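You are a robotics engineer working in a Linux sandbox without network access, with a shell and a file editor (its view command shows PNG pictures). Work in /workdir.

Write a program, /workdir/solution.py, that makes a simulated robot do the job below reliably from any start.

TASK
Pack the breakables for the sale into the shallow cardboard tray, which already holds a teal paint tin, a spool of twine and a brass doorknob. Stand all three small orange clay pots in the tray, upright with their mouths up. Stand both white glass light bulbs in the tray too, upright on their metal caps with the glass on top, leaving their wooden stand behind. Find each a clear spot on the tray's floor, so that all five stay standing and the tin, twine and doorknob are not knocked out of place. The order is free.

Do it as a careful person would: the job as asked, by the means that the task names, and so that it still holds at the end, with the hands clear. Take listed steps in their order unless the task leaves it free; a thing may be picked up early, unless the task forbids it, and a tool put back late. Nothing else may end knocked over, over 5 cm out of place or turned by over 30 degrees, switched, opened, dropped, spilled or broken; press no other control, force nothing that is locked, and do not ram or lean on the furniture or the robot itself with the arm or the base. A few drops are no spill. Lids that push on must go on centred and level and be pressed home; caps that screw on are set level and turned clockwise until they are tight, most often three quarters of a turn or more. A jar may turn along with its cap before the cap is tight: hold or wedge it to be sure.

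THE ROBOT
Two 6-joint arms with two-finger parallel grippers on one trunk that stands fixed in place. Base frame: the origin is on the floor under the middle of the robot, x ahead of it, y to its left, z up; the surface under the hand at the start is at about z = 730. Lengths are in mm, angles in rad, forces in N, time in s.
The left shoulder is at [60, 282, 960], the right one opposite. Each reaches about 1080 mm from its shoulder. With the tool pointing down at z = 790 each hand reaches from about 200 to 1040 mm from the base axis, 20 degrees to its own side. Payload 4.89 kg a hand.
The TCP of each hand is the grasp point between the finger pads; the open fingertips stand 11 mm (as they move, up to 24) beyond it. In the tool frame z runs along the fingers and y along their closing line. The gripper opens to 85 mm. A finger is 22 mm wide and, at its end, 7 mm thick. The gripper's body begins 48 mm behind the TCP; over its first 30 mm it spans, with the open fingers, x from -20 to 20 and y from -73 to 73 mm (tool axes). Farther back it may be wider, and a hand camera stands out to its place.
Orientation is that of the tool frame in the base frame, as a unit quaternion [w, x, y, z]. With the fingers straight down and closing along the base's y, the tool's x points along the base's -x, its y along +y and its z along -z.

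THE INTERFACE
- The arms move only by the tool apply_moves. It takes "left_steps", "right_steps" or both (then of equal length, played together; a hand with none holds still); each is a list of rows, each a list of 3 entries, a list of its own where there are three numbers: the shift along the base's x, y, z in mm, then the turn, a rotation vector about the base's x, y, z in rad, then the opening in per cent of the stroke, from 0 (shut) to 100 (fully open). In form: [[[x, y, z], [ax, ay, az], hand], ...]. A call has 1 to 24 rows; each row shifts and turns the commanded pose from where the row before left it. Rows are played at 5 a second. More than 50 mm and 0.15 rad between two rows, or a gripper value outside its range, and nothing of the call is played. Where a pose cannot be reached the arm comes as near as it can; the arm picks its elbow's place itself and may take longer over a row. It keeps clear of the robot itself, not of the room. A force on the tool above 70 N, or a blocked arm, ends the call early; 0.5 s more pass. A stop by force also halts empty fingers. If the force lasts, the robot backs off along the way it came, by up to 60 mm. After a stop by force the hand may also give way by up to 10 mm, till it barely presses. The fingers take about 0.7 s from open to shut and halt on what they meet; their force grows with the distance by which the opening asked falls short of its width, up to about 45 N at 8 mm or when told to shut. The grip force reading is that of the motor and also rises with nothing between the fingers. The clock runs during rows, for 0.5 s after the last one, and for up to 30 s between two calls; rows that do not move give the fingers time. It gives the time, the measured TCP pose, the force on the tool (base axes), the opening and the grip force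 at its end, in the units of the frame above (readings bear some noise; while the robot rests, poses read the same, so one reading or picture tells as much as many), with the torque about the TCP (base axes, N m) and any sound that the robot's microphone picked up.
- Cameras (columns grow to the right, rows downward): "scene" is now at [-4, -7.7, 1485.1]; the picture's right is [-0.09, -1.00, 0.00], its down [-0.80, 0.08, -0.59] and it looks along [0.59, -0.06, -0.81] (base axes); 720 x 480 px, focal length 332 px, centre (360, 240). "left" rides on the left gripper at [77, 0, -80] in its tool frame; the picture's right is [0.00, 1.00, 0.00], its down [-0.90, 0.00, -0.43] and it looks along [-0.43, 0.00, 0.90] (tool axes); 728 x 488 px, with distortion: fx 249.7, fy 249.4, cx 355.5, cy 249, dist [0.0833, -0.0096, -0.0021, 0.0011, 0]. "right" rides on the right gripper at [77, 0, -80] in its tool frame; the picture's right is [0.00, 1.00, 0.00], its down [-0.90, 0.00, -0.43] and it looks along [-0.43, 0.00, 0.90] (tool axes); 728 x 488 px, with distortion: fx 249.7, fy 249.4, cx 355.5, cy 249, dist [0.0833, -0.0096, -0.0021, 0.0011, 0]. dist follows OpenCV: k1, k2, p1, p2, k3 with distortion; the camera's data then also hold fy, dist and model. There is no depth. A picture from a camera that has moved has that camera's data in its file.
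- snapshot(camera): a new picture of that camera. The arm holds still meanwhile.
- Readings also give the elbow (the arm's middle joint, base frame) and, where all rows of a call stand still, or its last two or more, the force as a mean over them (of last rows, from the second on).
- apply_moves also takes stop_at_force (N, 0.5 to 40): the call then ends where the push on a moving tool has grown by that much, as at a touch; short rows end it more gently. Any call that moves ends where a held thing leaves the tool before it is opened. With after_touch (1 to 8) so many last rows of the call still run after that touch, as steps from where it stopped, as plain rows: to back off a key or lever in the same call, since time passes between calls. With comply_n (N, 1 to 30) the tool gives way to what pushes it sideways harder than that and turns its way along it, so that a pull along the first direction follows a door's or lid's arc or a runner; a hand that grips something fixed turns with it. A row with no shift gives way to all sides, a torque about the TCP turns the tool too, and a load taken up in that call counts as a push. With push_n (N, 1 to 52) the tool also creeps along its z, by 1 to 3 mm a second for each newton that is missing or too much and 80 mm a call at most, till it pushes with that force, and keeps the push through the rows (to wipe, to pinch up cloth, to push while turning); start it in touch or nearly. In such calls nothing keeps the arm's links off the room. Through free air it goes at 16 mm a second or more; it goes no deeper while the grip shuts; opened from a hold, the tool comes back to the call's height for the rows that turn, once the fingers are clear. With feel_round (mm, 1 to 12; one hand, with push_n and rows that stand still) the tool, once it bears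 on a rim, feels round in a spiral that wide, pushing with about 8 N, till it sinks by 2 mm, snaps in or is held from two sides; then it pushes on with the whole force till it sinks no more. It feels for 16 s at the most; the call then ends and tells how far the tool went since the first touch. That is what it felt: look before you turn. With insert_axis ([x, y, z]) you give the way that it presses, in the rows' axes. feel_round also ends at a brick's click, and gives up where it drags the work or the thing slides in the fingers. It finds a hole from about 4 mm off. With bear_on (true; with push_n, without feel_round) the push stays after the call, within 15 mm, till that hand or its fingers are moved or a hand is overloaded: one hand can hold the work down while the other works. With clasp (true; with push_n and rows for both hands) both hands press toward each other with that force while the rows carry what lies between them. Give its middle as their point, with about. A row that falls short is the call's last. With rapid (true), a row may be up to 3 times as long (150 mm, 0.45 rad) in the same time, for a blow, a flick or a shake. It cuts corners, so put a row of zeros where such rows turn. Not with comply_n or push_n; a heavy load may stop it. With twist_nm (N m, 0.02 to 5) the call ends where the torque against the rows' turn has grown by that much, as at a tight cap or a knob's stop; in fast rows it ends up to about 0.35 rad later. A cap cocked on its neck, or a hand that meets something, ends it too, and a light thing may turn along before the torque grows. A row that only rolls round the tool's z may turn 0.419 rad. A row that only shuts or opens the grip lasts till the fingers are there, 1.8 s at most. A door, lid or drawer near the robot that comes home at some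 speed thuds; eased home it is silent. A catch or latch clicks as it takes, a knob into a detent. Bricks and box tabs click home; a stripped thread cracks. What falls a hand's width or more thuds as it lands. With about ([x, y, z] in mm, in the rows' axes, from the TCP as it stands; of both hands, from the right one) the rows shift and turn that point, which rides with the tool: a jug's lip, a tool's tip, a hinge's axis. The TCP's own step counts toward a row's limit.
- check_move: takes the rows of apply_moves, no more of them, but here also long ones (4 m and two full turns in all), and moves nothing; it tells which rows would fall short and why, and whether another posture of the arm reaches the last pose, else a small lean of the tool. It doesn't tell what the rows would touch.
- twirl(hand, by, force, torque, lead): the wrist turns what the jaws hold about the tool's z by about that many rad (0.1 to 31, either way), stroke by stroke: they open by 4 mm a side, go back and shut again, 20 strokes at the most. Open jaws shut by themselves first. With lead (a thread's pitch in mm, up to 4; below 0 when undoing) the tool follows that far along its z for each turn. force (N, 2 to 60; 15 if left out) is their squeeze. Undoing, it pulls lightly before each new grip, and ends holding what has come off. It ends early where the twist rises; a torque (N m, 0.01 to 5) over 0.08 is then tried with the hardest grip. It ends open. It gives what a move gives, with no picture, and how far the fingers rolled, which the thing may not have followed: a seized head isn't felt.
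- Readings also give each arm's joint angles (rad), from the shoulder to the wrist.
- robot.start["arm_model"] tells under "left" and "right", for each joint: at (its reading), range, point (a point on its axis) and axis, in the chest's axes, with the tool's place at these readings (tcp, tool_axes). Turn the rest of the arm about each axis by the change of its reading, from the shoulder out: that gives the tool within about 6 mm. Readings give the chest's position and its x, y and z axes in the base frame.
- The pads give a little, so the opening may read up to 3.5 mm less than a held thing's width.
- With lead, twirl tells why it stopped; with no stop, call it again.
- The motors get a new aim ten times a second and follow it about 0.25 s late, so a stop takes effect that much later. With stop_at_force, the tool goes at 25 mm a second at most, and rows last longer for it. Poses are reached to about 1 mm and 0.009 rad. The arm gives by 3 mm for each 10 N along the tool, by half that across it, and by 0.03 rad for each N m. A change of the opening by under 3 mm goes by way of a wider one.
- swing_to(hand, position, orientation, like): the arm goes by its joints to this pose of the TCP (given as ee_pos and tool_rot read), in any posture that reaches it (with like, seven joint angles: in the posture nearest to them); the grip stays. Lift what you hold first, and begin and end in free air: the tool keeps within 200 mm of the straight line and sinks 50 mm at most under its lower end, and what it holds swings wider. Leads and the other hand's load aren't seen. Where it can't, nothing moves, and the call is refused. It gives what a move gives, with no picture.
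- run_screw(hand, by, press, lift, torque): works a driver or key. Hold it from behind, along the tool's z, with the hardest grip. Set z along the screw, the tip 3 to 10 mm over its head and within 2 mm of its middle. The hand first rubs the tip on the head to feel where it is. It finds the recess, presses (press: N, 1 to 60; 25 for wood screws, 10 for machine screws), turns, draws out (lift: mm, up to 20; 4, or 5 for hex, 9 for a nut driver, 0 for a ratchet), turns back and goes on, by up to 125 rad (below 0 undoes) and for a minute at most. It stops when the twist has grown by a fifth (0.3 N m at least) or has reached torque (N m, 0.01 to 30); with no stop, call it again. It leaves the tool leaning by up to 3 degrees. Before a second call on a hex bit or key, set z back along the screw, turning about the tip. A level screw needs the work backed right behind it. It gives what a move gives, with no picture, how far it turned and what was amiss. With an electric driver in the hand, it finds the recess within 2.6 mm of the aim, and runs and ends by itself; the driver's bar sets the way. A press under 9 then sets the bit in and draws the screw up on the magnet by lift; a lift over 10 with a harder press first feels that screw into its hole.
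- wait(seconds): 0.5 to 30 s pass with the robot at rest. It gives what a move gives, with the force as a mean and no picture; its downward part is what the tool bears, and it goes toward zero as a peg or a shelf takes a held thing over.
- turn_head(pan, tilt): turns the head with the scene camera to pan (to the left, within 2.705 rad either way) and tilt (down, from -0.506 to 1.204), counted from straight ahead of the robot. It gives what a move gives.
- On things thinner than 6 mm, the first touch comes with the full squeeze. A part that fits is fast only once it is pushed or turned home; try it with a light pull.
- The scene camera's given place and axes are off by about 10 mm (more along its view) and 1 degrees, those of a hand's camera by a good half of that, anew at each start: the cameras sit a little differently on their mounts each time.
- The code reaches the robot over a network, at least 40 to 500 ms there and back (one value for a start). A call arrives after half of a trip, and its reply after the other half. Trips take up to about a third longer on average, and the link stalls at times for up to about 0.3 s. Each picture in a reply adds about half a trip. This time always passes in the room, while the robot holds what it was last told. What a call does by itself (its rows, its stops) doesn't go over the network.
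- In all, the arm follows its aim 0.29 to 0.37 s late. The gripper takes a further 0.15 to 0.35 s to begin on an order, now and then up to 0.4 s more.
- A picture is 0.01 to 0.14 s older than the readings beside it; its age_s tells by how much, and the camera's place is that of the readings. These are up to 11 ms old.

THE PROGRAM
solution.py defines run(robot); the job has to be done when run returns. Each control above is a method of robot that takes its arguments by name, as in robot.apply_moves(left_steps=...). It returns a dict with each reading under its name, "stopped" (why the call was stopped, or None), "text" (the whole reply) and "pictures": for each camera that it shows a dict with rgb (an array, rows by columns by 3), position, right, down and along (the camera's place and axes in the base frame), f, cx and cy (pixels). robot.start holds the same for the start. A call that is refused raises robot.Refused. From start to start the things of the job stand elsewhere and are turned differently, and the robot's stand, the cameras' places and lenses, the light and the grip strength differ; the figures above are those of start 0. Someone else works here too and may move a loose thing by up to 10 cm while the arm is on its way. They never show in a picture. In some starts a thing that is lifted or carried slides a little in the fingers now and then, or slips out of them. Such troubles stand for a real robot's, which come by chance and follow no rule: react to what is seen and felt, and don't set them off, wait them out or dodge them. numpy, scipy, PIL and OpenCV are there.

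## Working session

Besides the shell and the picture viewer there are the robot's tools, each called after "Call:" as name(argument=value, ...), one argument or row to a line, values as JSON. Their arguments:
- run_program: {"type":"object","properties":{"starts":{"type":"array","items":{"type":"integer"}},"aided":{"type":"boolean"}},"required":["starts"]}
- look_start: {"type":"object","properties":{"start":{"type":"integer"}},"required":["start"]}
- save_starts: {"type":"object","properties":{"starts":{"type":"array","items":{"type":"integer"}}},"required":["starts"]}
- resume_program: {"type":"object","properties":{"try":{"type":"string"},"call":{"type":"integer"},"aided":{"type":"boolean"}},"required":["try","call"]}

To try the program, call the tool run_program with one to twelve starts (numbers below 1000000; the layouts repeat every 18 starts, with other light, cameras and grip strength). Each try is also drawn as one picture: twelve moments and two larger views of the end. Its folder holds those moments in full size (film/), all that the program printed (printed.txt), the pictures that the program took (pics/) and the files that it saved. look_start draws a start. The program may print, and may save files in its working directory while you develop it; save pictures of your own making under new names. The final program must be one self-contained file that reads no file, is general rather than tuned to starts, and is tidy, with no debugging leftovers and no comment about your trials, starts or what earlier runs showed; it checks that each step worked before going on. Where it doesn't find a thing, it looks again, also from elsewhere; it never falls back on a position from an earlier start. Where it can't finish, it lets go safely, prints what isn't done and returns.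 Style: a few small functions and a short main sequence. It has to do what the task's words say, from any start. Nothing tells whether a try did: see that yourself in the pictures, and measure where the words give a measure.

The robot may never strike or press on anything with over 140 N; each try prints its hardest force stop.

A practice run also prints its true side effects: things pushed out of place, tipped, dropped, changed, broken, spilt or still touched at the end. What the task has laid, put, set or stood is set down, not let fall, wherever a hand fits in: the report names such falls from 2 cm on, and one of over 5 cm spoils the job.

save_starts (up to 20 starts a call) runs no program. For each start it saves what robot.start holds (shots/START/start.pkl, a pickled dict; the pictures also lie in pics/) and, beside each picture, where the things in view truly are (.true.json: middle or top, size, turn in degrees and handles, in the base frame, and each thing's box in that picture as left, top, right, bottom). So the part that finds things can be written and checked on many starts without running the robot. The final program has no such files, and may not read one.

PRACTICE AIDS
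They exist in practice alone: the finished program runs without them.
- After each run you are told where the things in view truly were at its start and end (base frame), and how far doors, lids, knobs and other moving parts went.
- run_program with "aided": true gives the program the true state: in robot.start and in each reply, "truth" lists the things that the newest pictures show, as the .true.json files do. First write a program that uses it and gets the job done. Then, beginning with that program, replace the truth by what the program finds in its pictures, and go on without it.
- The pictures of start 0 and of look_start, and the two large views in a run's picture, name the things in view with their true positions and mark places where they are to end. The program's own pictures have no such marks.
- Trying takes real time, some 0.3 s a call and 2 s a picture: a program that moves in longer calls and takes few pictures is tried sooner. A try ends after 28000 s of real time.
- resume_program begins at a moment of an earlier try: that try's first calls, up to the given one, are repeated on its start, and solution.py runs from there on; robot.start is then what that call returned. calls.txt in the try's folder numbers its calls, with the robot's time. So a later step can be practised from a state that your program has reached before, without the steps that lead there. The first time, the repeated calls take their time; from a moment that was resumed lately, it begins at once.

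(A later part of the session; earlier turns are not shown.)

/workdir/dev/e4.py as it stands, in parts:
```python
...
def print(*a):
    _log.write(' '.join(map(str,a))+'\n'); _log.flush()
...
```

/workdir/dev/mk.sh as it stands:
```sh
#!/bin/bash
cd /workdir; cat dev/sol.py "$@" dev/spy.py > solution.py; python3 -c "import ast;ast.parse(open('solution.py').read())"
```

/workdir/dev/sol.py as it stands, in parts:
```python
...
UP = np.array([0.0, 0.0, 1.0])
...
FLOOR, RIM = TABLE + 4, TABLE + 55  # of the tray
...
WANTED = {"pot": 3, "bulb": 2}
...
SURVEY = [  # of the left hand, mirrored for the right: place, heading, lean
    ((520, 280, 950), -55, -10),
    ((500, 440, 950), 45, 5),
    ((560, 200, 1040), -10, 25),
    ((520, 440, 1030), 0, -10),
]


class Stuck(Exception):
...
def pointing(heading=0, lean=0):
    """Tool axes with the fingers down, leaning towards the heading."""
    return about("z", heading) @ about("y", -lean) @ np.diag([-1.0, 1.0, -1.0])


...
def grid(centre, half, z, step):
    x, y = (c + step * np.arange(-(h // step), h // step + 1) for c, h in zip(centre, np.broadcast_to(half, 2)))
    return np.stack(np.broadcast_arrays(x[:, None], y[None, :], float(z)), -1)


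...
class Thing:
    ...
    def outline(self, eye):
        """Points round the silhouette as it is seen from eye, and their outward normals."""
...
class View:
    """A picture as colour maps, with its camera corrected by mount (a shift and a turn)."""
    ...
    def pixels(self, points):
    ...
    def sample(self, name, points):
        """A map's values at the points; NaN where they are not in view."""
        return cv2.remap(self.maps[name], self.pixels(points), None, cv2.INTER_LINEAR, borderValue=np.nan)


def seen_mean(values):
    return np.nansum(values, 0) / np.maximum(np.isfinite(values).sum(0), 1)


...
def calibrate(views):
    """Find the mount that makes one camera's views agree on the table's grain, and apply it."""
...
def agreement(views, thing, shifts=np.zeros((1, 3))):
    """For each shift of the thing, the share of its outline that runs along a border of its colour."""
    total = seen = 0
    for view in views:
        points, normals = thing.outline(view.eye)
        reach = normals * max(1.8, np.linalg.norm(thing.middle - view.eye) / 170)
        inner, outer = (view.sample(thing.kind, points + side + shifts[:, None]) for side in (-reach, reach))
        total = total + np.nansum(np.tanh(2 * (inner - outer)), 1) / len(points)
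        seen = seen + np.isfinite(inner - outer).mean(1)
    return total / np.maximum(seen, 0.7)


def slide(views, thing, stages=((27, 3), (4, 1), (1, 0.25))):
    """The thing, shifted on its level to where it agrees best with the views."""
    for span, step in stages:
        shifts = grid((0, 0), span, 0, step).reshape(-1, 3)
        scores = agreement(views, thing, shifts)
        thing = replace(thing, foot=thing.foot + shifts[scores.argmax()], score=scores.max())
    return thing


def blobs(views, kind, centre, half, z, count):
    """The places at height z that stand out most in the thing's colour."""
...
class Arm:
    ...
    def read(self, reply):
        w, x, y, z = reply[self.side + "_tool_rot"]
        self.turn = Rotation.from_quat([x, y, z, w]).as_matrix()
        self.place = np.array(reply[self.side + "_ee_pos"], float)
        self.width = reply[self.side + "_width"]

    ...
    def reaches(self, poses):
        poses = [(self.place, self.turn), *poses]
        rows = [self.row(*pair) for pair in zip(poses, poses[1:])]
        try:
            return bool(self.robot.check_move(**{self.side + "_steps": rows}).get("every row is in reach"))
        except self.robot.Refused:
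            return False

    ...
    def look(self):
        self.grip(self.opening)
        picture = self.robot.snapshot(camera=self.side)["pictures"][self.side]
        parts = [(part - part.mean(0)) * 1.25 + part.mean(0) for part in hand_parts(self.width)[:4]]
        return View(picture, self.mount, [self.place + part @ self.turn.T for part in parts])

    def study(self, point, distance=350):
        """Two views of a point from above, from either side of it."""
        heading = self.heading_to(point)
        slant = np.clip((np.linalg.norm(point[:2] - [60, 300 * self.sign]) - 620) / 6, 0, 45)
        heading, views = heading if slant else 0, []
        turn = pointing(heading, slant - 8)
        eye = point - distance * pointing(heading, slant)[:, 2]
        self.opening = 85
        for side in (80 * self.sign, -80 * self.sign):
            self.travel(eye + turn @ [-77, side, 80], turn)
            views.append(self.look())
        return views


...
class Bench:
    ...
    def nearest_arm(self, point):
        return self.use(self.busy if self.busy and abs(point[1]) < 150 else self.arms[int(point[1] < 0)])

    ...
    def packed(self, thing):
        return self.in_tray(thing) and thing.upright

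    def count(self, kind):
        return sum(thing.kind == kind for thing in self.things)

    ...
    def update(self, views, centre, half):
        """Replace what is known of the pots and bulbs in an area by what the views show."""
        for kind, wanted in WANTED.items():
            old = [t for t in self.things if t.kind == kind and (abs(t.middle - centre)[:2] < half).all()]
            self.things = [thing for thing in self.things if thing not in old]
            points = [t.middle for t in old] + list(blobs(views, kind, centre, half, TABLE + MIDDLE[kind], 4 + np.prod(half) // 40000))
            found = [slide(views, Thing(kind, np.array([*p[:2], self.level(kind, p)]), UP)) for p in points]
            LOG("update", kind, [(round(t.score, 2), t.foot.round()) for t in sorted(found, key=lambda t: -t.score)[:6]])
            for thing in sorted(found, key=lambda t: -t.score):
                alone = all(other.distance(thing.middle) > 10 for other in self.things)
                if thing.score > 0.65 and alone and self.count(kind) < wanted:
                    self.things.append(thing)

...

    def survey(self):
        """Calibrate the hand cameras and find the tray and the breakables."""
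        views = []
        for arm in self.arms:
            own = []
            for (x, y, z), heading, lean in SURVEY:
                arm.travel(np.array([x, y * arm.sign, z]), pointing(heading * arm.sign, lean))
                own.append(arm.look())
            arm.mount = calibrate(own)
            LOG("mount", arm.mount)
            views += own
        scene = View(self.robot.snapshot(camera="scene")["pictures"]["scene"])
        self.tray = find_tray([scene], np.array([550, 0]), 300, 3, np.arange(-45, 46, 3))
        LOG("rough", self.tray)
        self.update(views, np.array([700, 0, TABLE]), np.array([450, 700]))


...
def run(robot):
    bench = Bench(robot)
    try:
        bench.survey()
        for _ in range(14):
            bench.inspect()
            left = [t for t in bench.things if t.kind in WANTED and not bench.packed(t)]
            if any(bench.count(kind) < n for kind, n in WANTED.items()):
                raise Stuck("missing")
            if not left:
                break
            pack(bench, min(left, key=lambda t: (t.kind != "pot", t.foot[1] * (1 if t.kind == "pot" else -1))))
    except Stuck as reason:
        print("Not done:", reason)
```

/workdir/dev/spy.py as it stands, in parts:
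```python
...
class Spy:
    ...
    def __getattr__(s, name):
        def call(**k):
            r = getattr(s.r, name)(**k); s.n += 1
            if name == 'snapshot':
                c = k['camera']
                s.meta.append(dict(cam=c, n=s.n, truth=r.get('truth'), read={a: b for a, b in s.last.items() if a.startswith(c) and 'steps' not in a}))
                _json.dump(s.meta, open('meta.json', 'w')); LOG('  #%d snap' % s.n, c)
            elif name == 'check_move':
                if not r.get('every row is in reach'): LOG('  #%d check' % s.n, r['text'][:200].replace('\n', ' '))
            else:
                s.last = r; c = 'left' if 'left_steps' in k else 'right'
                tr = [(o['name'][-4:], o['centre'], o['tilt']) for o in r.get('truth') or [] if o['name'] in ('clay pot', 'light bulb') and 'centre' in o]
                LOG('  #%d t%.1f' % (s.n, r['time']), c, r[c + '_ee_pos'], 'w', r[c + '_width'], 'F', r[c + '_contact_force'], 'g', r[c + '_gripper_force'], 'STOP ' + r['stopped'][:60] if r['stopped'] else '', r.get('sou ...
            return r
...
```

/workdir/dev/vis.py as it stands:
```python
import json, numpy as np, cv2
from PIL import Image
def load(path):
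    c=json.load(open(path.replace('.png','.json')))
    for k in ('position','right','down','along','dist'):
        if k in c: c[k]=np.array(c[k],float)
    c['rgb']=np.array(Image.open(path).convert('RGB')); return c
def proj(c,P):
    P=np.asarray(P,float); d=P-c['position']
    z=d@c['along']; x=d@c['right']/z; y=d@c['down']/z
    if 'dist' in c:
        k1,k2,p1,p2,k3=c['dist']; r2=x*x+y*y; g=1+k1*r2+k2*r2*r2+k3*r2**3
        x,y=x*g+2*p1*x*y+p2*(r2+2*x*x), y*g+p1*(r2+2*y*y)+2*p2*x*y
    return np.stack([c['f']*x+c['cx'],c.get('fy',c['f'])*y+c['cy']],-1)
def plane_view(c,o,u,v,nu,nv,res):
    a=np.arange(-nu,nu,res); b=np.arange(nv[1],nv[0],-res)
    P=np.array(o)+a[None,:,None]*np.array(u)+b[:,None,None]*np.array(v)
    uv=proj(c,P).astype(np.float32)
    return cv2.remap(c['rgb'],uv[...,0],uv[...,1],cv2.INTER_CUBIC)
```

View /workdir/m0.png

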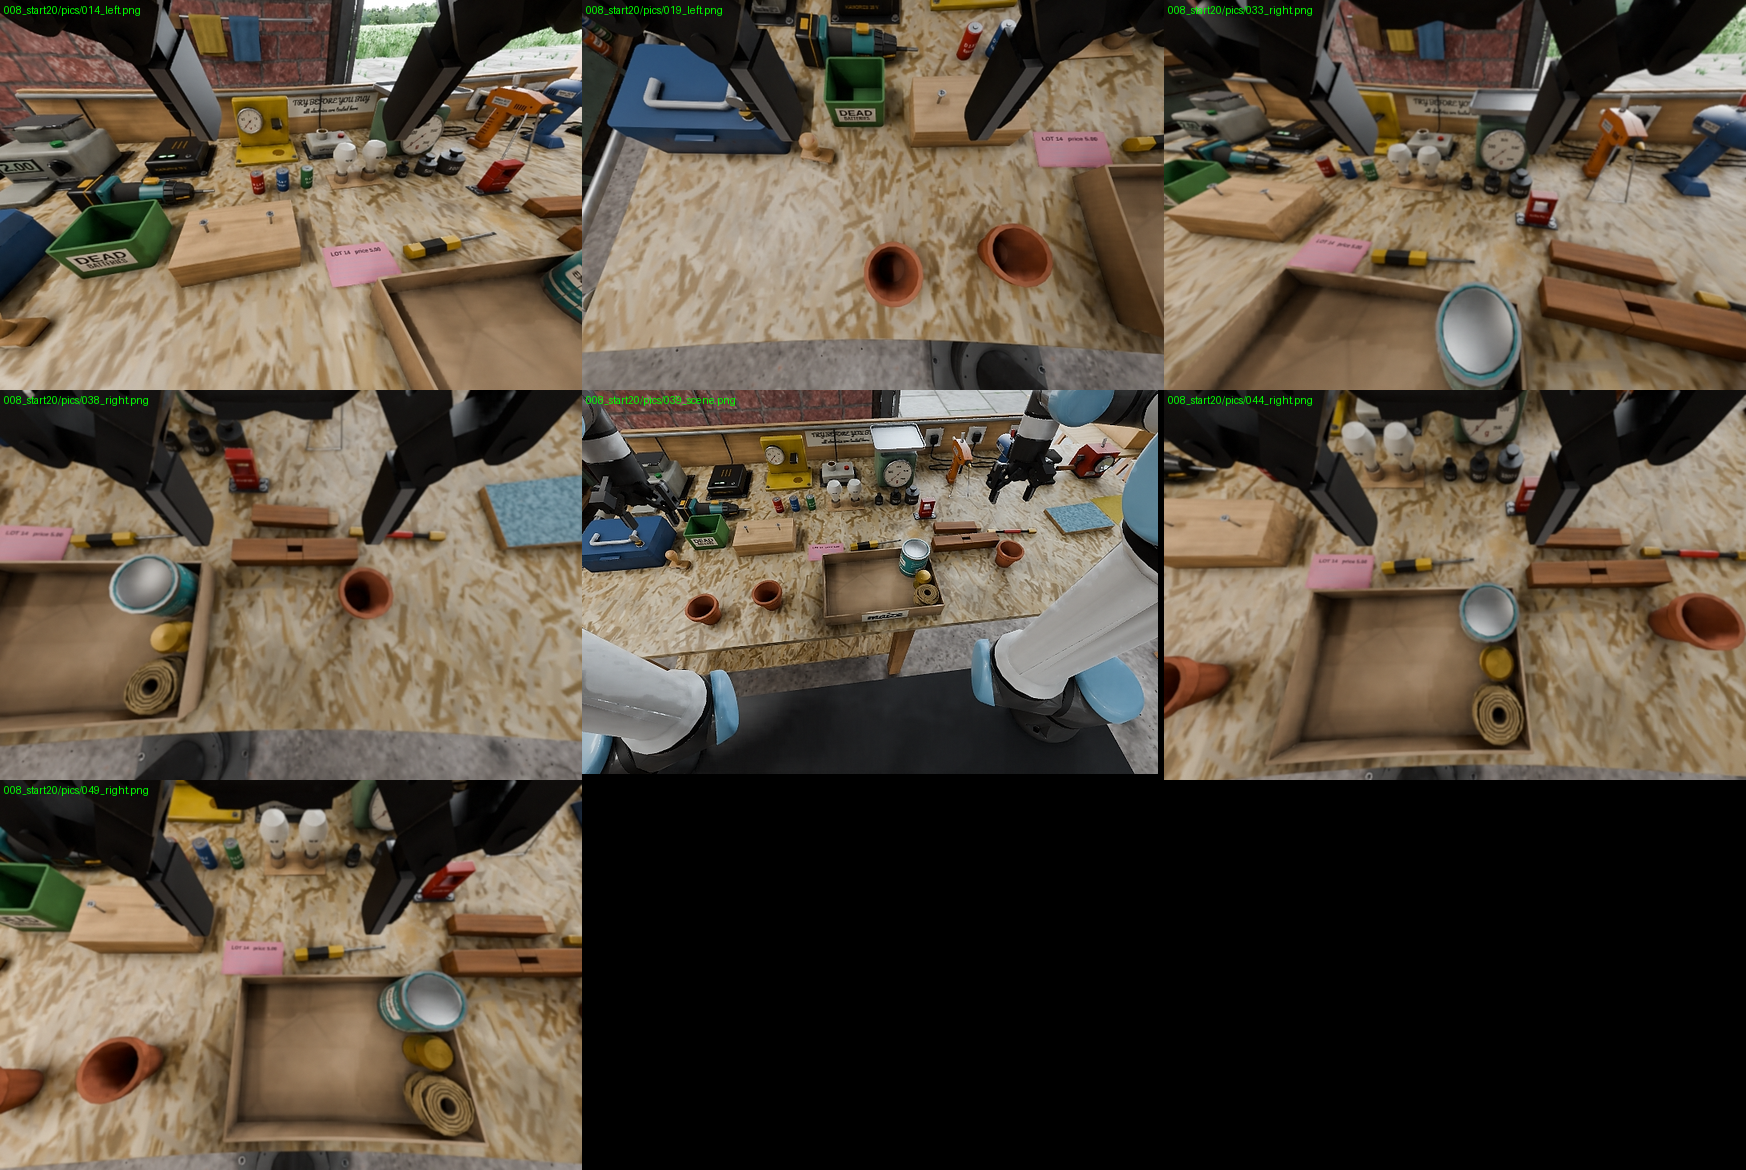

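```bash
cd /workdir; cat > dev/rv.py <<'E'
import sys,time,pickle,os,glob,json; sys.path.insert(0,'/workdir/dev')
import sol; from sol import *
from vis import load
from PIL import Image
sol.LOG=lambda *a: None
np.set_printoptions(precision=2, suppress=True, linewidth=220)
NM={'pot':'clay pot','bulb':'light bulb','tin':'enamel tin','twine':'twine spool','knob':'brass doorknob'}
class Fake:
    def __init__(s,m): s.m=m; s.start=m['read']
    def apply_moves(s,**k): return dict(s.m['read'],stopped=None)
    def snapshot(s,camera): return {'pictures':{camera:load(s.m['file'])}}
def meta(d):
    M=json.load(open(d+'/meta.json'))
    files=[f for f in sorted(glob.glob(d+'/pics/*.png'),key=lambda f:int(os.path.basename(f).split('_')[0])) if not os.path.basename(f).startswith('000_')]
    for m,f in zip(M,files[-len(M):]): m['file']=f
    return M
def view(m,mounts={}):
    if m['cam']=='scene': return View(load(m['file']))
    a=Arm(Fake(m),m['cam']); a.mount=mounts.get(m['cam'],np.zeros(6)); return a.look()
def mounts(d):
    f=d+'/mounts.pkl'
    if not os.path.exists(f):
        M=meta(d); pickle.dump({c:calibrate([view(m) for m in M if m['cam']==c][:len(SURVEY)]) for c in ('left','right')},open(f,'wb'))
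    return pickle.load(open(f,'rb'))
def true(m,kind): return [o for o in m['truth'] or [] if o['name']==NM[kind] and 'centre' in o]
def show(v,things=(),crop=None):
    im=np.array(v.picture['rgb']); h=np.isnan(v.maps['light']); im[h]=im[h]//2+np.array([0,0,90],np.uint8)
    for t in things:
        for p in v.pixels(t.outline(v.eye)[0]): cv2.circle(im,tuple(np.round(p).astype(int)),1,(0,255,0),-1)
    return im[::-1,::-1] if 'dist' in v.picture else cv2.resize(im,(728,488))
def sheet(ims,cols,out='/workdir/v.png',scale=1):
    ims=[cv2.resize(i,None,fx=scale,fy=scale,interpolation=cv2.INTER_AREA) for i in ims]; ims+=[ims[0]*0]*(-len(ims)%cols)
    Image.fromarray(np.vstack([np.hstack(ims[i:i+cols]) for i in range(0,len(ims),cols)])).save(out)
E
python3 - <<'E'
import sys; sys.path.insert(0,'/workdir/dev')
from rv import *
d='/workdir/runs/008_start20'; M=meta(d); mo=mounts(d)
sheet([show(view(M[i],mo)) for i in (2,6,9,10)],2)
E
```

```text
(no output)
```

View /workdir/v.png

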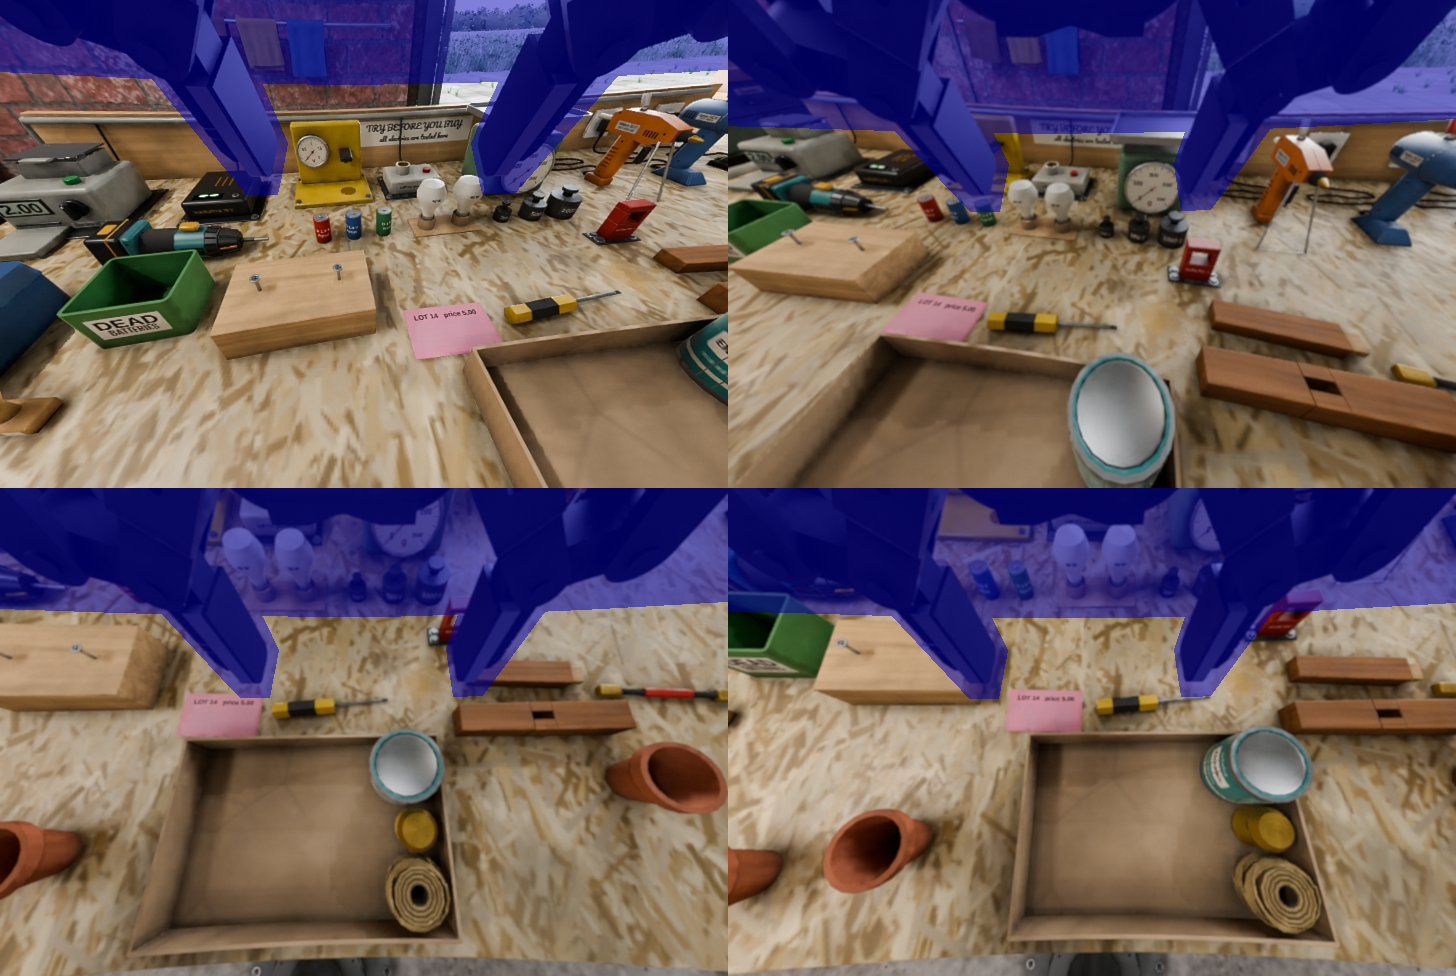

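```bash
cd /workdir; python3 - <<'E'
import sys; sys.path.insert(0,'/workdir/dev')
from rv import *
d='/workdir/runs/008_start20'; M=meta(d); mo=mounts(d)
V=[view(m,mo) for m in M[:8]]
B=np.array([[900,20],[900,-60]])
ims=[]
for vs in (V,[V[2],V[6]]):
    c=blobs(vs,'bulb',np.array([700,0]),np.array([450,700]),812,200)
    print(len(c),[(int(np.linalg.norm(c[:,:2]-b,axis=1).argmin()),np.linalg.norm(c[:,:2]-b,axis=1).min()) for b in B])
    t=time.time(); f=sorted([slide(vs,Thing('bulb',np.r_[p[:2],738],UP)) for p in c],key=lambda t:-t.score); print(time.time()-t)
    print([(round(float(t.score),2),t.foot[:2]) for t in f[:8]])
    G=grid((700,0),(450,700),812,1.6); ims.append(np.repeat((seen_mean(np.array([v.sample('bulb',G) for v in vs]))*63).astype(np.uint8)[::-1,::-1,None],3,2))
sheet(ims,2)
E
```

```text
91 [(22, np.float64(24.331050121192877)), (15, np.float64(20.396078054371138))]
2.728914976119995
[(0.74, array([900. ,  21.5])), (0.67, array([897.75, -62.  ])), (0.63, array([ 664.25, -686.75])), (0.52, array([1019.75,  643.75])), (0.52, array([ 891.25, -698.  ])), (0.51, array([ 891.  , -698.75])), (0.49, array([ 804.75, -625.25])), (0.48, array([768.25, 562.75]))]
64 [(12, np.float64(24.331050121192877)), (9, np.float64(20.396078054371138))]
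0.4835946559906006
[(0.74, array([900. ,  21.5])), (0.67, array([897.75, -62.  ])), (0.59, array([ 867., -392.])), (0.52, array([1019.75,  643.75])), (0.52, array([ 891.25, -698.  ])), (0.51, array([ 891.  , -698.75])), (0.49, array([647.5, 503.5])), (0.49, array([ 804.  , -624.25]))]
```

View /workdir/v.png

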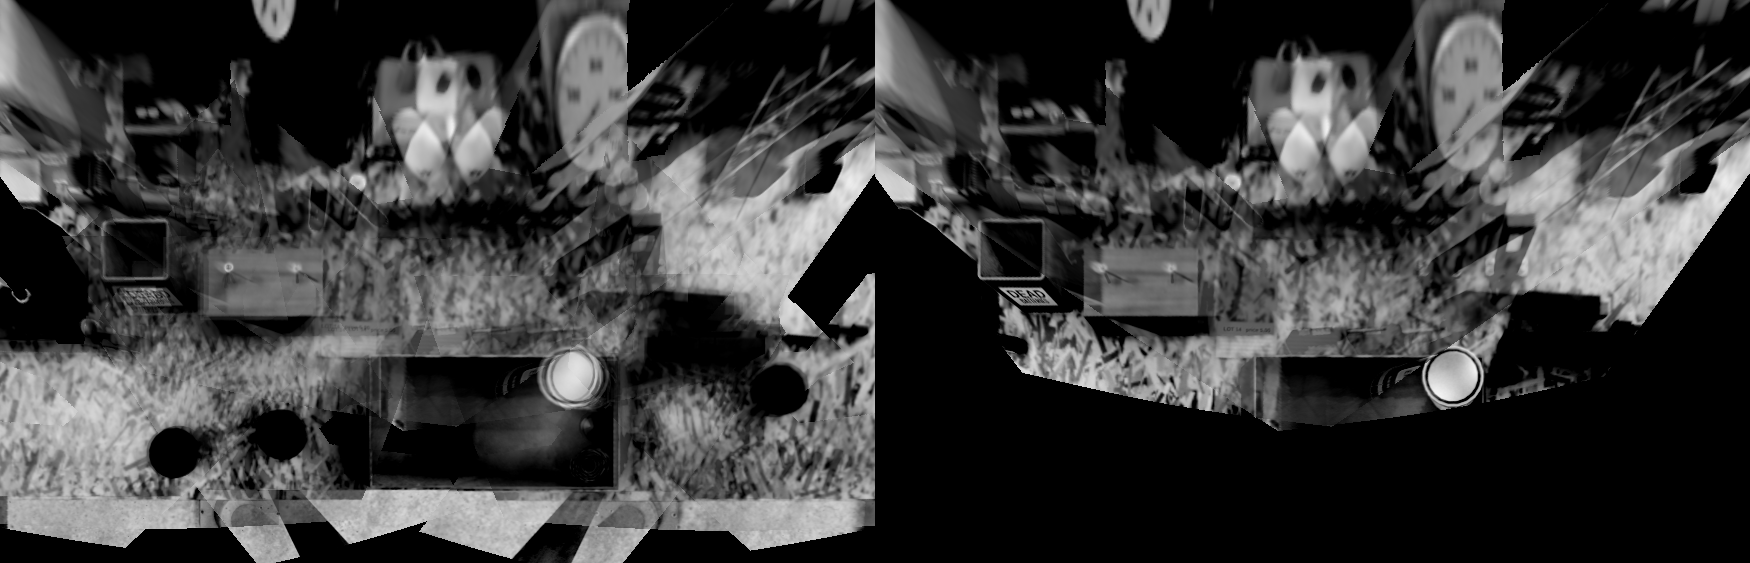

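```bash
cd /workdir; python3 - <<'E'
import re
s=open('dev/sol.py').read()
s=s.replace("    ((560, 200, 1040), -10, 25),\n","")
s=s.replace("""    ((520, 440, 1030), 0, -10),
]
""","""    ((520, 440, 1030), 0, -10),
]
SWEEP = [(x, y) for x in (900, 650, 400) for y in (0, 350, -350)] + [(x, y) for x in (650, 400) for y in (650, -650)]
""")
s=s.replace("return total / np.maximum(seen, 0.7)","return total / np.maximum(seen, 0.75 * min(len(views), 2))")
s=s.replace("stages=((27, 3), (4, 1), (1, 0.25))","stages=((33, 3), (4, 1), (1, 0.25))")
s=s.replace("pointing(heading, slant - 8)","pointing(heading, slant - 10)")
s=s.replace("4 + np.prod(half) // 40000))","12))")
s=s.replace("[(round(t.score, 2), t.foot.round()) for t in sorted(found, key=lambda t: -t.score)[:6]])","' '.join('%.2f %s' % (t.score, t.foot.round()) for t in sorted(found, key=lambda t: -t.score)[:7]))")
s=s.replace("""    def survey(self):""","""    def missing(self):
        return [kind for kind, wanted in WANTED.items() if self.count(kind) < wanted]

    def search(self):
        \"\"\"Look over the table, part by part, till every pot and bulb is accounted for.\"\"\"
        for x, y in SWEEP:
            if self.missing():
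                point = np.array([x, y, RIM])
                self.update(self.nearest_arm(point).study(point), point, np.array([170, 230]))

    def survey(self):""")
s=s.replace("""            left = [t for t in bench.things if t.kind in WANTED and not bench.packed(t)]
            if any(bench.count(kind) < n for kind, n in WANTED.items()):""","""            bench.search()
            left = [t for t in bench.things if t.kind in WANTED and not bench.packed(t)]
            if bench.missing():""")
open('dev/sol.py','w').write(s)
E
dev/mk.sh
```

```text
(no output)
```

Call:
run_program(
  starts=[20,21,22,23],
  aided=true,
)

```text
start 20: the program ran to its end; ended at 49 s after 71 calls; force stops 0; side effects: none; picture: runs/009_start20/film.png
truly, at the start (base frame, mm): clay pot middle [533.0, -557.0, 765.0], turned -71.0 degrees; cob tray top [475.0, -100.0, 734.0], turned -90.0 degrees; clay pot middle [453.0, 244.0, 765.0], turned -27.0 degrees; clay pot middle [424.0, 424.0, 765.0], turned 145.0 degrees; light bulb middle [900.0, 20.0, 788.0], turned -90.0 degrees; light bulb middle [900.0, -60.0, 788.0], turned -90.0 degrees; enamel tin middle [543.0, -225.0, 783.0], turned 180.0 degrees; twine spool middle [400.0, -235.0, 764.0], turned 180.0 degrees; brass doorknob middle [467.0, -240.0, 764.0], turned 180.0 degrees; right screw middle [720.0, 225.0, 806.0], slid to 0.0 (shut 0.0, open 24.0); sale ticket middle [650.0, 70.0, 731.0], turned -92.0 degrees; chair leg middle [625.0, -440.0, 750.0], turned -90.0 degrees; chair rail middle [710.0, -441.0, 742.0], turned 176.0 degrees; screw block middle [720.0, 280.0, 760.0], turned -90.0 degrees; long screwdriver middle [659.0, -111.0, 742.0], turned -85.0 degrees; cob tray middle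 [475.0, -100.0, 757.0], turned -90.0 degrees
truly, at the end (base frame, mm): cob tray top [475.0, -100.0, 734.0], turned -90.0 degrees; clay pot middle [453.0, 244.0, 765.0], turned -27.0 degrees; clay pot middle [424.0, 424.0, 765.0], turned 145.0 degrees; light bulb middle [900.0, 20.0, 788.0], turned -90.0 degrees; light bulb middle [900.0, -60.0, 788.0], turned -90.0 degrees; enamel tin middle [543.0, -225.0, 783.0], turned 180.0 degrees; twine spool middle [400.0, -235.0, 764.0], turned 180.0 degrees; brass doorknob middle [467.0, -240.0, 764.0], turned 180.0 degrees; right screw middle [720.0, 225.0, 806.0], slid to 0.0 (shut 0.0, open 24.0); sale ticket middle [650.0, 70.0, 731.0], turned -92.0 degrees; long screwdriver middle [659.0, -111.0, 742.0], turned -85.0 degrees; torch battery middle [897.0, 120.0, 760.0], turned -61.0 degrees; left screw middle [720.0, 335.0, 806.0], slid to 0.0 (shut 0.0, open 24.0); bulb stand middle [900.0, -20.0, 744.0], turned 180.0 degrees; sold stamp middle [640.0, 570.0, 769.0], turned -100.0 degrees; cash box key middle [674.0, 660.0, 838.0], turned 180.0 degrees
truly, parts that move: right screw slides from 0 (shut) to 24 (open) mm: 0 at the start, 0 to 0 on the way, 0 at the end; left screw slides from 0 (shut) to 24 (open) mm: 0 at the start, 0 to 0 on the way, 0 at the end; cash box lock turns from 0 (shut) to 90 (open) degrees: 0 at the start, 0 to 0 on the way, 0 at the end; spring scale pan slides from 0 (shut) to 24 (open) mm: 0.1 at the start, 0.1 to 0.1 on the way, 0.1 at the end
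Not done: no way to take the pot
cpu 3

start 21: the program ran to its end; ended at 52 s after 71 calls; force stops 0; side effects: none; picture: runs/009_start21/film.png
truly, at the start (base frame, mm): clay pot middle [387.0, -499.0, 765.0], turned 53.0 degrees; cob tray top [475.0, -50.0, 734.0], turned -90.0 degrees; clay pot middle [364.0, 257.0, 765.0], turned -9.0 degrees; clay pot middle [394.0, 494.0, 765.0], turned -122.0 degrees; light bulb middle [900.0, 70.0, 788.0], turned -90.0 degrees; light bulb middle [900.0, -10.0, 788.0], turned -90.0 degrees; enamel tin middle [543.0, -175.0, 783.0], turned 180.0 degrees; twine spool middle [400.0, -185.0, 764.0], turned 180.0 degrees; brass doorknob middle [467.0, -190.0, 764.0], turned 180.0 degrees; left screw middle [720.0, 385.0, 806.0], slid to 0.0 (shut 0.0, open 24.0); right screw middle [720.0, 275.0, 806.0], slid to 0.0 (shut 0.0, open 24.0); screw block middle [720.0, 330.0, 760.0], turned -90.0 degrees; dead battery box middle [760.0, 540.0, 767.0], turned -90.0 degrees; cob tray middle [475.0, -50.0, 757.0], turned -90.0 degrees; sale ticket middle [650.0, 120.0, 731.0], turned -92.0 degrees; sold stamp middle [640.0, 620.0, 769.0], turned -100.0 degrees
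truly, at the end (base frame, mm): cob tray top [475.0, -50.0, 734.0], turned -90.0 degrees; clay pot middle [364.0, 257.0, 765.0], turned -9.0 degrees; clay pot middle [394.0, 494.0, 765.0], turned -122.0 degrees; light bulb middle [900.0, 70.0, 788.0], turned -90.0 degrees; light bulb middle [900.0, -10.0, 788.0], turned -90.0 degrees; enamel tin middle [543.0, -175.0, 783.0], turned 180.0 degrees; twine spool middle [400.0, -185.0, 764.0], turned 180.0 degrees; brass doorknob middle [467.0, -190.0, 764.0], turned 180.0 degrees; long screwdriver middle [659.0, -61.0, 742.0], turned -85.0 degrees; left screw middle [720.0, 385.0, 806.0], slid to 0.0 (shut 0.0, open 24.0); sale ticket middle [650.0, 120.0, 731.0], turned -92.0 degrees; bulb stand middle [900.0, 30.0, 744.0], turned 180.0 degrees; right screw middle [720.0, 275.0, 806.0], slid to 0.0 (shut 0.0, open 24.0); torch battery middle [897.0, 170.0, 760.0], turned -61.0 degrees; iron weight middle [900.0, -110.0, 754.0], turned -90.0 degrees; sold stamp middle [640.0, 620.0, 769.0], turned -100.0 degrees
truly, parts that move: left screw slides from 0 (shut) to 24 (open) mm: 0 at the start, 0 to 0 on the way, 0 at the end; right screw slides from 0 (shut) to 24 (open) mm: 0 at the start, 0 to 0 on the way, 0 at the end; cash box lock turns from 0 (shut) to 90 (open) degrees: 0 at the start, 0 to 0 on the way, 0 at the end; spring scale pan slides from 0 (shut) to 24 (open) mm: 0.1 at the start, 0.1 to 0.1 on the way, 0.1 at the end
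Not done: no way to take the pot
cpu 3

start 22: the program ran to its end; ended at 69 s after 71 calls; force stops 0; side effects: none; picture: runs/009_start22/film.png
truly, at the start (base frame, mm): clay pot middle [424.0, -469.0, 765.0], turned 167.0 degrees; cob tray top [475.0, -100.0, 734.0], turned -90.0 degrees; clay pot middle [566.0, 243.0, 765.0], turned 92.0 degrees; clay pot middle [505.0, 379.0, 765.0], turned -108.0 degrees; light bulb middle [900.0, 20.0, 788.0], turned -90.0 degrees; light bulb middle [900.0, -60.0, 788.0], turned -90.0 degrees; enamel tin middle [543.0, -225.0, 783.0], turned 180.0 degrees; twine spool middle [400.0, -235.0, 764.0], turned -180.0 degrees; brass doorknob middle [467.0, -240.0, 764.0], turned -180.0 degrees; chair leg middle [625.0, -440.0, 750.0], turned -90.0 degrees; chair rail middle [710.0, -441.0, 742.0], turned 176.0 degrees; right screw middle [720.0, 225.0, 806.0], slid to 0.0 (shut 0.0, open 24.0); iron weight middle [900.0, -300.0, 764.0], turned -90.0 degrees; left screw middle [720.0, 335.0, 806.0], slid to 0.0 (shut 0.0, open 24.0); screw block middle [720.0, 280.0, 760.0], turned -90.0 degrees; iron weight middle [900.0, -230.0, 759.0], turned -90.0 degrees
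truly, at the end (base frame, mm): clay pot middle [424.0, -469.0, 765.0], turned 167.0 degrees; cob tray top [475.0, -100.0, 734.0], turned -90.0 degrees; clay pot middle [566.0, 243.0, 765.0], turned 92.0 degrees; clay pot middle [505.0, 379.0, 765.0], turned -108.0 degrees; light bulb middle [900.0, 20.0, 788.0], turned -90.0 degrees; light bulb middle [900.0, -60.0, 788.0], turned -90.0 degrees; enamel tin middle [543.0, -225.0, 783.0], turned 180.0 degrees; twine spool middle [400.0, -235.0, 764.0], turned -180.0 degrees; brass doorknob middle [467.0, -240.0, 764.0], turned -180.0 degrees; right screw middle [720.0, 225.0, 806.0], slid to 0.0 (shut 0.0, open 24.0); sale ticket middle [650.0, 70.0, 731.0], turned -92.0 degrees; long screwdriver middle [659.0, -111.0, 742.0], turned -85.0 degrees; torch battery middle [897.0, 120.0, 760.0], turned -61.0 degrees; left screw middle [720.0, 335.0, 806.0], slid to 0.0 (shut 0.0, open 24.0); bulb stand middle [900.0, -20.0, 744.0], turned -180.0 degrees; sold stamp middle [640.0, 570.0, 769.0], turned -100.0 degrees
truly, parts that move: right screw slides from 0 (shut) to 24 (open) mm: 0 at the start, 0 to 0 on the way, 0 at the end; left screw slides from 0 (shut) to 24 (open) mm: 0 at the start, 0 to 0 on the way, 0 at the end; cash box lock turns from 0 (shut) to 90 (open) degrees: 0 at the start, 0 to 0 on the way, 0 at the end; spring scale pan slides from 0 (shut) to 24 (open) mm: 0.1 at the start, 0.1 to 0.1 on the way, 0.1 at the end
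Not done: no way to take the pot
cpu 4

start 23: the program ran to its end; ended at 47 s after 71 calls; force stops 0; side effects: none; picture: runs/009_start23/film.png
truly, at the start (base frame, mm): clay pot middle [420.0, -313.0, 765.0], turned -28.0 degrees; cob tray top [475.0, -50.0, 734.0], turned -90.0 degrees; clay pot middle [352.0, 375.0, 765.0], turned -3.0 degrees; clay pot middle [506.0, 500.0, 765.0], turned -44.0 degrees; light bulb middle [900.0, 70.0, 788.0], turned -90.0 degrees; light bulb middle [900.0, -10.0, 788.0], turned -90.0 degrees; enamel tin middle [543.0, -175.0, 783.0], turned 180.0 degrees; twine spool middle [400.0, -185.0, 764.0], turned 180.0 degrees; brass doorknob middle [467.0, -190.0, 764.0], turned 180.0 degrees; left screw middle [720.0, 385.0, 806.0], slid to 0.0 (shut 0.0, open 24.0); right screw middle [720.0, 275.0, 806.0], slid to 0.0 (shut 0.0, open 24.0); dead battery box middle [760.0, 540.0, 767.0], turned -90.0 degrees; screw block middle [720.0, 330.0, 760.0], turned -90.0 degrees; sold stamp middle [640.0, 620.0, 769.0], turned -100.0 degrees; chair leg middle [625.0, -390.0, 750.0], turned -90.0 degrees; cash box key middle [674.0, 710.0, 838.0], turned 180.0 degrees
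truly, at the end (base frame, mm): clay pot middle [420.0, -313.0, 765.0], turned -28.0 degrees; cob tray top [475.0, -50.0, 734.0], turned -90.0 degrees; clay pot middle [352.0, 375.0, 765.0], turned -3.0 degrees; clay pot middle [506.0, 500.0, 765.0], turned -44.0 degrees; light bulb middle [900.0, 70.0, 788.0], turned -90.0 degrees; light bulb middle [900.0, -10.0, 788.0], turned -90.0 degrees; enamel tin middle [543.0, -175.0, 783.0], turned 180.0 degrees; twine spool middle [400.0, -185.0, 764.0], turned 180.0 degrees; brass doorknob middle [467.0, -190.0, 764.0], turned 180.0 degrees; long screwdriver middle [659.0, -61.0, 742.0], turned -85.0 degrees; left screw middle [720.0, 385.0, 806.0], slid to 0.0 (shut 0.0, open 24.0); sale ticket middle [650.0, 120.0, 731.0], turned -92.0 degrees; bulb stand middle [900.0, 30.0, 744.0], turned 180.0 degrees; right screw middle [720.0, 275.0, 806.0], slid to 0.0 (shut 0.0, open 24.0); torch battery middle [897.0, 170.0, 760.0], turned -61.0 degrees; iron weight middle [900.0, -110.0, 754.0], turned -90.0 degrees
truly, parts that move: left screw slides from 0 (shut) to 24 (open) mm: 0 at the start, 0 to 0 on the way, 0 at the end; right screw slides from 0 (shut) to 24 (open) mm: 0 at the start, 0 to 0 on the way, 0 at the end; cash box lock turns from 0 (shut) to 90 (open) degrees: 0 at the start, 0 to 0 on the way, 0 at the end; spring scale pan slides from 0 (shut) to 24 (open) mm: 0.1 at the start, 0.1 to 0.1 on the way, 0.1 at the end
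Not done: no way to take the pot
cpu 3
```

```bash
cd /workdir; cut -c1-200 runs/009_start20/log.txt | grep -v '#.* t[0-9]' | grep -v snap | head -20; for s in 21 22 23; do grep 'update bulb' runs/009_start$s/log.txt | cut -c1-170; done; grep -n "check_move" -A3 runs/009_start20/calls.txt | head -8 | cut -c1-600
```

```text
mount [ 1.99 -2.42  9.57 -0.    0.    0.  ]
mount [-5.68  2.37  1.21 -0.    0.    0.01]
rough Tray(centre=array([ 490., -102.,  785.]), yaw=np.int64(0), score=np.float64(0.4575118095087208))
update pot 0.96 [453. 244. 730.] 0.96 [424. 424. 730.] 0.95 [ 531. -556.  730.] 0.95 [ 531. -556.  730.] 0.15 [ 840. -326.  730.] 0.15 [ 628. -541.  730.] 0.12 [ 711. -492.  730.]
update bulb 0.52 [ 566. -222.  734.] 0.42 [ 820. -383.  738.] 0.40 [ 341. -160.  738.] 0.37 [ 324. -614.  738.] 0.36 [606. -55. 738.] 0.35 [ 660. -687.  738.] 0.31 [ 673. -568.  738.]
tray Tray(centre=array([ 475., -101.,  785.]), yaw=np.float64(0.0), score=np.float64(0.6651946662996049))
Thing(kind='tin', foot=array([ 541.5, -225. ,  734. ]), axis=array([0., 0., 1.]), score=np.float64(0.8744938373565674))
Thing(kind='knob', foot=array([ 465., -242.,  734.]), axis=array([0., 0., 1.]), score=np.float64(0.8950032591819763))
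Thing(kind='twine', foot=array([ 400.5, -238.5,  734. ]), axis=array([0., 0., 1.]), score=np.float64(0.5073770880699158))
update pot 0.10 [ 637. -348.  730.]
update bulb 0.52 [616.  29. 738.] 0.44 [406. 147. 738.] 0.42 [ 552. -236.  734.] 0.42 [ 476. -335.  738.] 0.39 [ 610. -180.  738.] 0.38 [345. -78. 738.] 0.37 [ 340. -236.  738.]
update pot 0.14 [905. 253. 730.]
update bulb 0.95 [900. -60. 738.] 0.94 [900.  21. 738.] 0.43 [ 976. -217.  738.] 0.36 [731.  14. 738.] 0.33 [ 786. -162.  738.] 0.31 [792. 192. 738.] 0.30 [792. 116. 738.]
layout [-62.  27. -12. -59.  62. 106.  62.   7. -36. 122.] 15.013504986735597
  #42 check every row is in reach
  #43 check every row is in reach
  #44 check every row is in reach
  #45 check every row is in reach
  #46 check every row is in reach
  #47 check every row is in reach
update bulb 0.53 [ 571. -159.  734.] 0.36 [ 727. -408.  738.] 0.35 [ 784. -348.  738.] 0.33 [324. 148. 738.] 0.32 [ 330. -575.  738.] 0.32 [342. 446. 738.] 0.32 [ 344. -1
update bulb 0.49 [611.  86. 738.] 0.42 [ 342. -185.  738.] 0.41 [ 527. -156.  734.] 0.40 [ 634. -156.  738.] 0.37 [ 473. -276.  738.] 0.35 [550. 148. 738.] 0.34 [328. -62
update bulb 0.97 [900.  70. 738.] 0.92 [901. -10. 738.] 0.40 [ 981. -168.  738.] 0.38 [ 982. -228.  738.] 0.36 [911. 194. 738.] 0.35 [ 789. -123.  738.] 0.31 [ 894. -260.
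update bulb 0.50 [ 567. -220.  734.] 0.44 [607. -55. 738.] 0.42 [ 730. -445.  738.] 0.37 [ 343. -162.  738.] 0.37 [ 820. -381.  738.] 0.36 [ 675. -566.  738.] 0.36 [ 327.
update bulb 0.59 [611.  29. 738.] 0.45 [325.  32. 738.] 0.42 [ 554. -233.  734.] 0.40 [ 472. -333.  738.] 0.38 [ 325. -313.  738.] 0.36 [ 339. -238.  738.] 0.35 [ 608. -1
update bulb 0.95 [900.  21. 738.] 0.94 [902. -59. 738.] 0.47 [ 977. -216.  738.] 0.34 [ 792. -158.  738.] 0.31 [1051. -172.  738.] 0.30 [784. 246. 738.] 0.29 [744.  12. 7
update bulb 0.52 [ 570. -161.  734.] 0.40 [608. -10. 738.] 0.33 [ 726. -412.  738.] 0.32 [326. 144. 738.] 0.31 [ 667. -550.  738.] 0.30 [ 341. -142.  738.] 0.29 [ 326. -5
update bulb 0.48 [611.  76. 738.] 0.41 [ 553. -188.  734.] 0.40 [ 490. -284.  738.] 0.39 [ 339. -178.  738.] 0.37 [340. -45. 738.] 0.37 [ 323. -263.  738.] 0.37 [324.  91
update bulb 0.96 [898.  68. 738.] 0.90 [900. -12. 738.] 0.39 [ 979. -170.  738.] 0.36 [ 888. -262.  738.] 0.35 [888. 163. 738.] 0.35 [ 784. -126.  738.] 0.33 [909. 193. 7
42:42 47.2 s check_move
43:43 47.2 s check_move
44:44 47.3 s check_move
45:45 47.4 s check_move
46:46 47.4 s check_move
47:47 47.5 s check_move
48:48 47.5 s check_move
49:49 47.6 s check_move
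```

```bash
cd /workdir; python3 - <<'E'
s=open('dev/sol.py').read()
s=s.replace("""return bool(self.robot.check_move(**{self.side + "_steps": rows}).get("every row is in reach"))""","""return "every row is in reach" in self.robot.check_move(**{self.side + "_steps": rows})["text"]""")
open('dev/sol.py','w').write(s)
s=open('dev/spy.py').read()
s=s.replace("if not r.get('every row is in reach')","if 'every row is in reach' not in r['text']")
open('dev/spy.py','w').write(s)
E
dev/mk.sh
```

```text
(no output)
```

Call:
run_program(
  starts=[20],
  aided=true,
)

```text
start 20: the program ran to its end; ended at 257 s after 211 calls; force stops 0; side effects: none; picture: runs/010_start20/film.png
truly, at the start (base frame, mm): clay pot middle [533.0, -557.0, 765.0], turned -71.0 degrees; cob tray top [475.0, -100.0, 734.0], turned -90.0 degrees; clay pot middle [453.0, 244.0, 765.0], turned -27.0 degrees; clay pot middle [424.0, 424.0, 765.0], turned 145.0 degrees; light bulb middle [900.0, 20.0, 788.0], turned -90.0 degrees; light bulb middle [900.0, -60.0, 788.0], turned -90.0 degrees; enamel tin middle [543.0, -225.0, 783.0], turned 180.0 degrees; twine spool middle [400.0, -235.0, 764.0], turned 180.0 degrees; brass doorknob middle [467.0, -240.0, 764.0], turned 180.0 degrees; right screw middle [720.0, 225.0, 806.0], slid to 0.0 (shut 0.0, open 24.0); sale ticket middle [650.0, 70.0, 731.0], turned -92.0 degrees; chair leg middle [625.0, -440.0, 750.0], turned -90.0 degrees; chair rail middle [710.0, -441.0, 742.0], turned 176.0 degrees; screw block middle [720.0, 280.0, 760.0], turned -90.0 degrees; long screwdriver middle [659.0, -111.0, 742.0], turned -85.0 degrees; cob tray middle [475.0, -100.0, 757.0], turned -90.0 degrees
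truly, at the end (base frame, mm): clay pot middle [463.0, -162.0, 769.0], turned -71.0 degrees; cob tray top [475.0, -100.0, 734.0], turned -90.0 degrees; clay pot middle [440.0, 19.0, 769.0], turned 38.0 degrees; clay pot middle [415.0, -76.0, 769.0], turned 127.0 degrees; light bulb middle [537.0, 2.0, 784.0], turned -59.0 degrees; light bulb middle [535.0, -91.0, 784.0], turned -60.0 degrees; enamel tin middle [543.0, -225.0, 783.0], turned 180.0 degrees; twine spool middle [400.0, -235.0, 764.0], turned 180.0 degrees; brass doorknob middle [467.0, -240.0, 764.0], turned 180.0 degrees; chair leg middle [625.0, -440.0, 750.0], turned -90.0 degrees; cob tray middle [475.0, -100.0, 757.0], turned -90.0 degrees; long screwdriver middle [659.0, -111.0, 742.0], turned -85.0 degrees; chair rail middle [710.0, -441.0, 742.0], turned 176.0 degrees; earth strap middle [670.0, -650.0, 737.0], turned -95.0 degrees; sale ticket middle [650.0, 70.0, 731.0], turned -92.0 degrees
truly, parts that move: right screw slides from 0 (shut) to 24 (open) mm: 0 at the start, 0 to 0 on the way, 0 at the end; left screw slides from 0 (shut) to 24 (open) mm: 0 at the start, 0 to 0 on the way, 0 at the end; cash box lock turns from 0 (shut) to 90 (open) degrees: 0 at the start, 0 to 0 on the way, 0 at the end; spring scale pan slides from 0 (shut) to 24 (open) mm: 0.1 at the start, 0.1 to 0.1 on the way, 0.1 at the end; cell tester probe slides from 0 (shut) to 22 (open) mm: -0 at the start, -0 to -0 on the way, -0 at the end; bulb tester test key slides from 0 (shut) to 4 (open) mm: -0 at the start, -0 to -0 on the way, -0 at the end
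cpu 9
```

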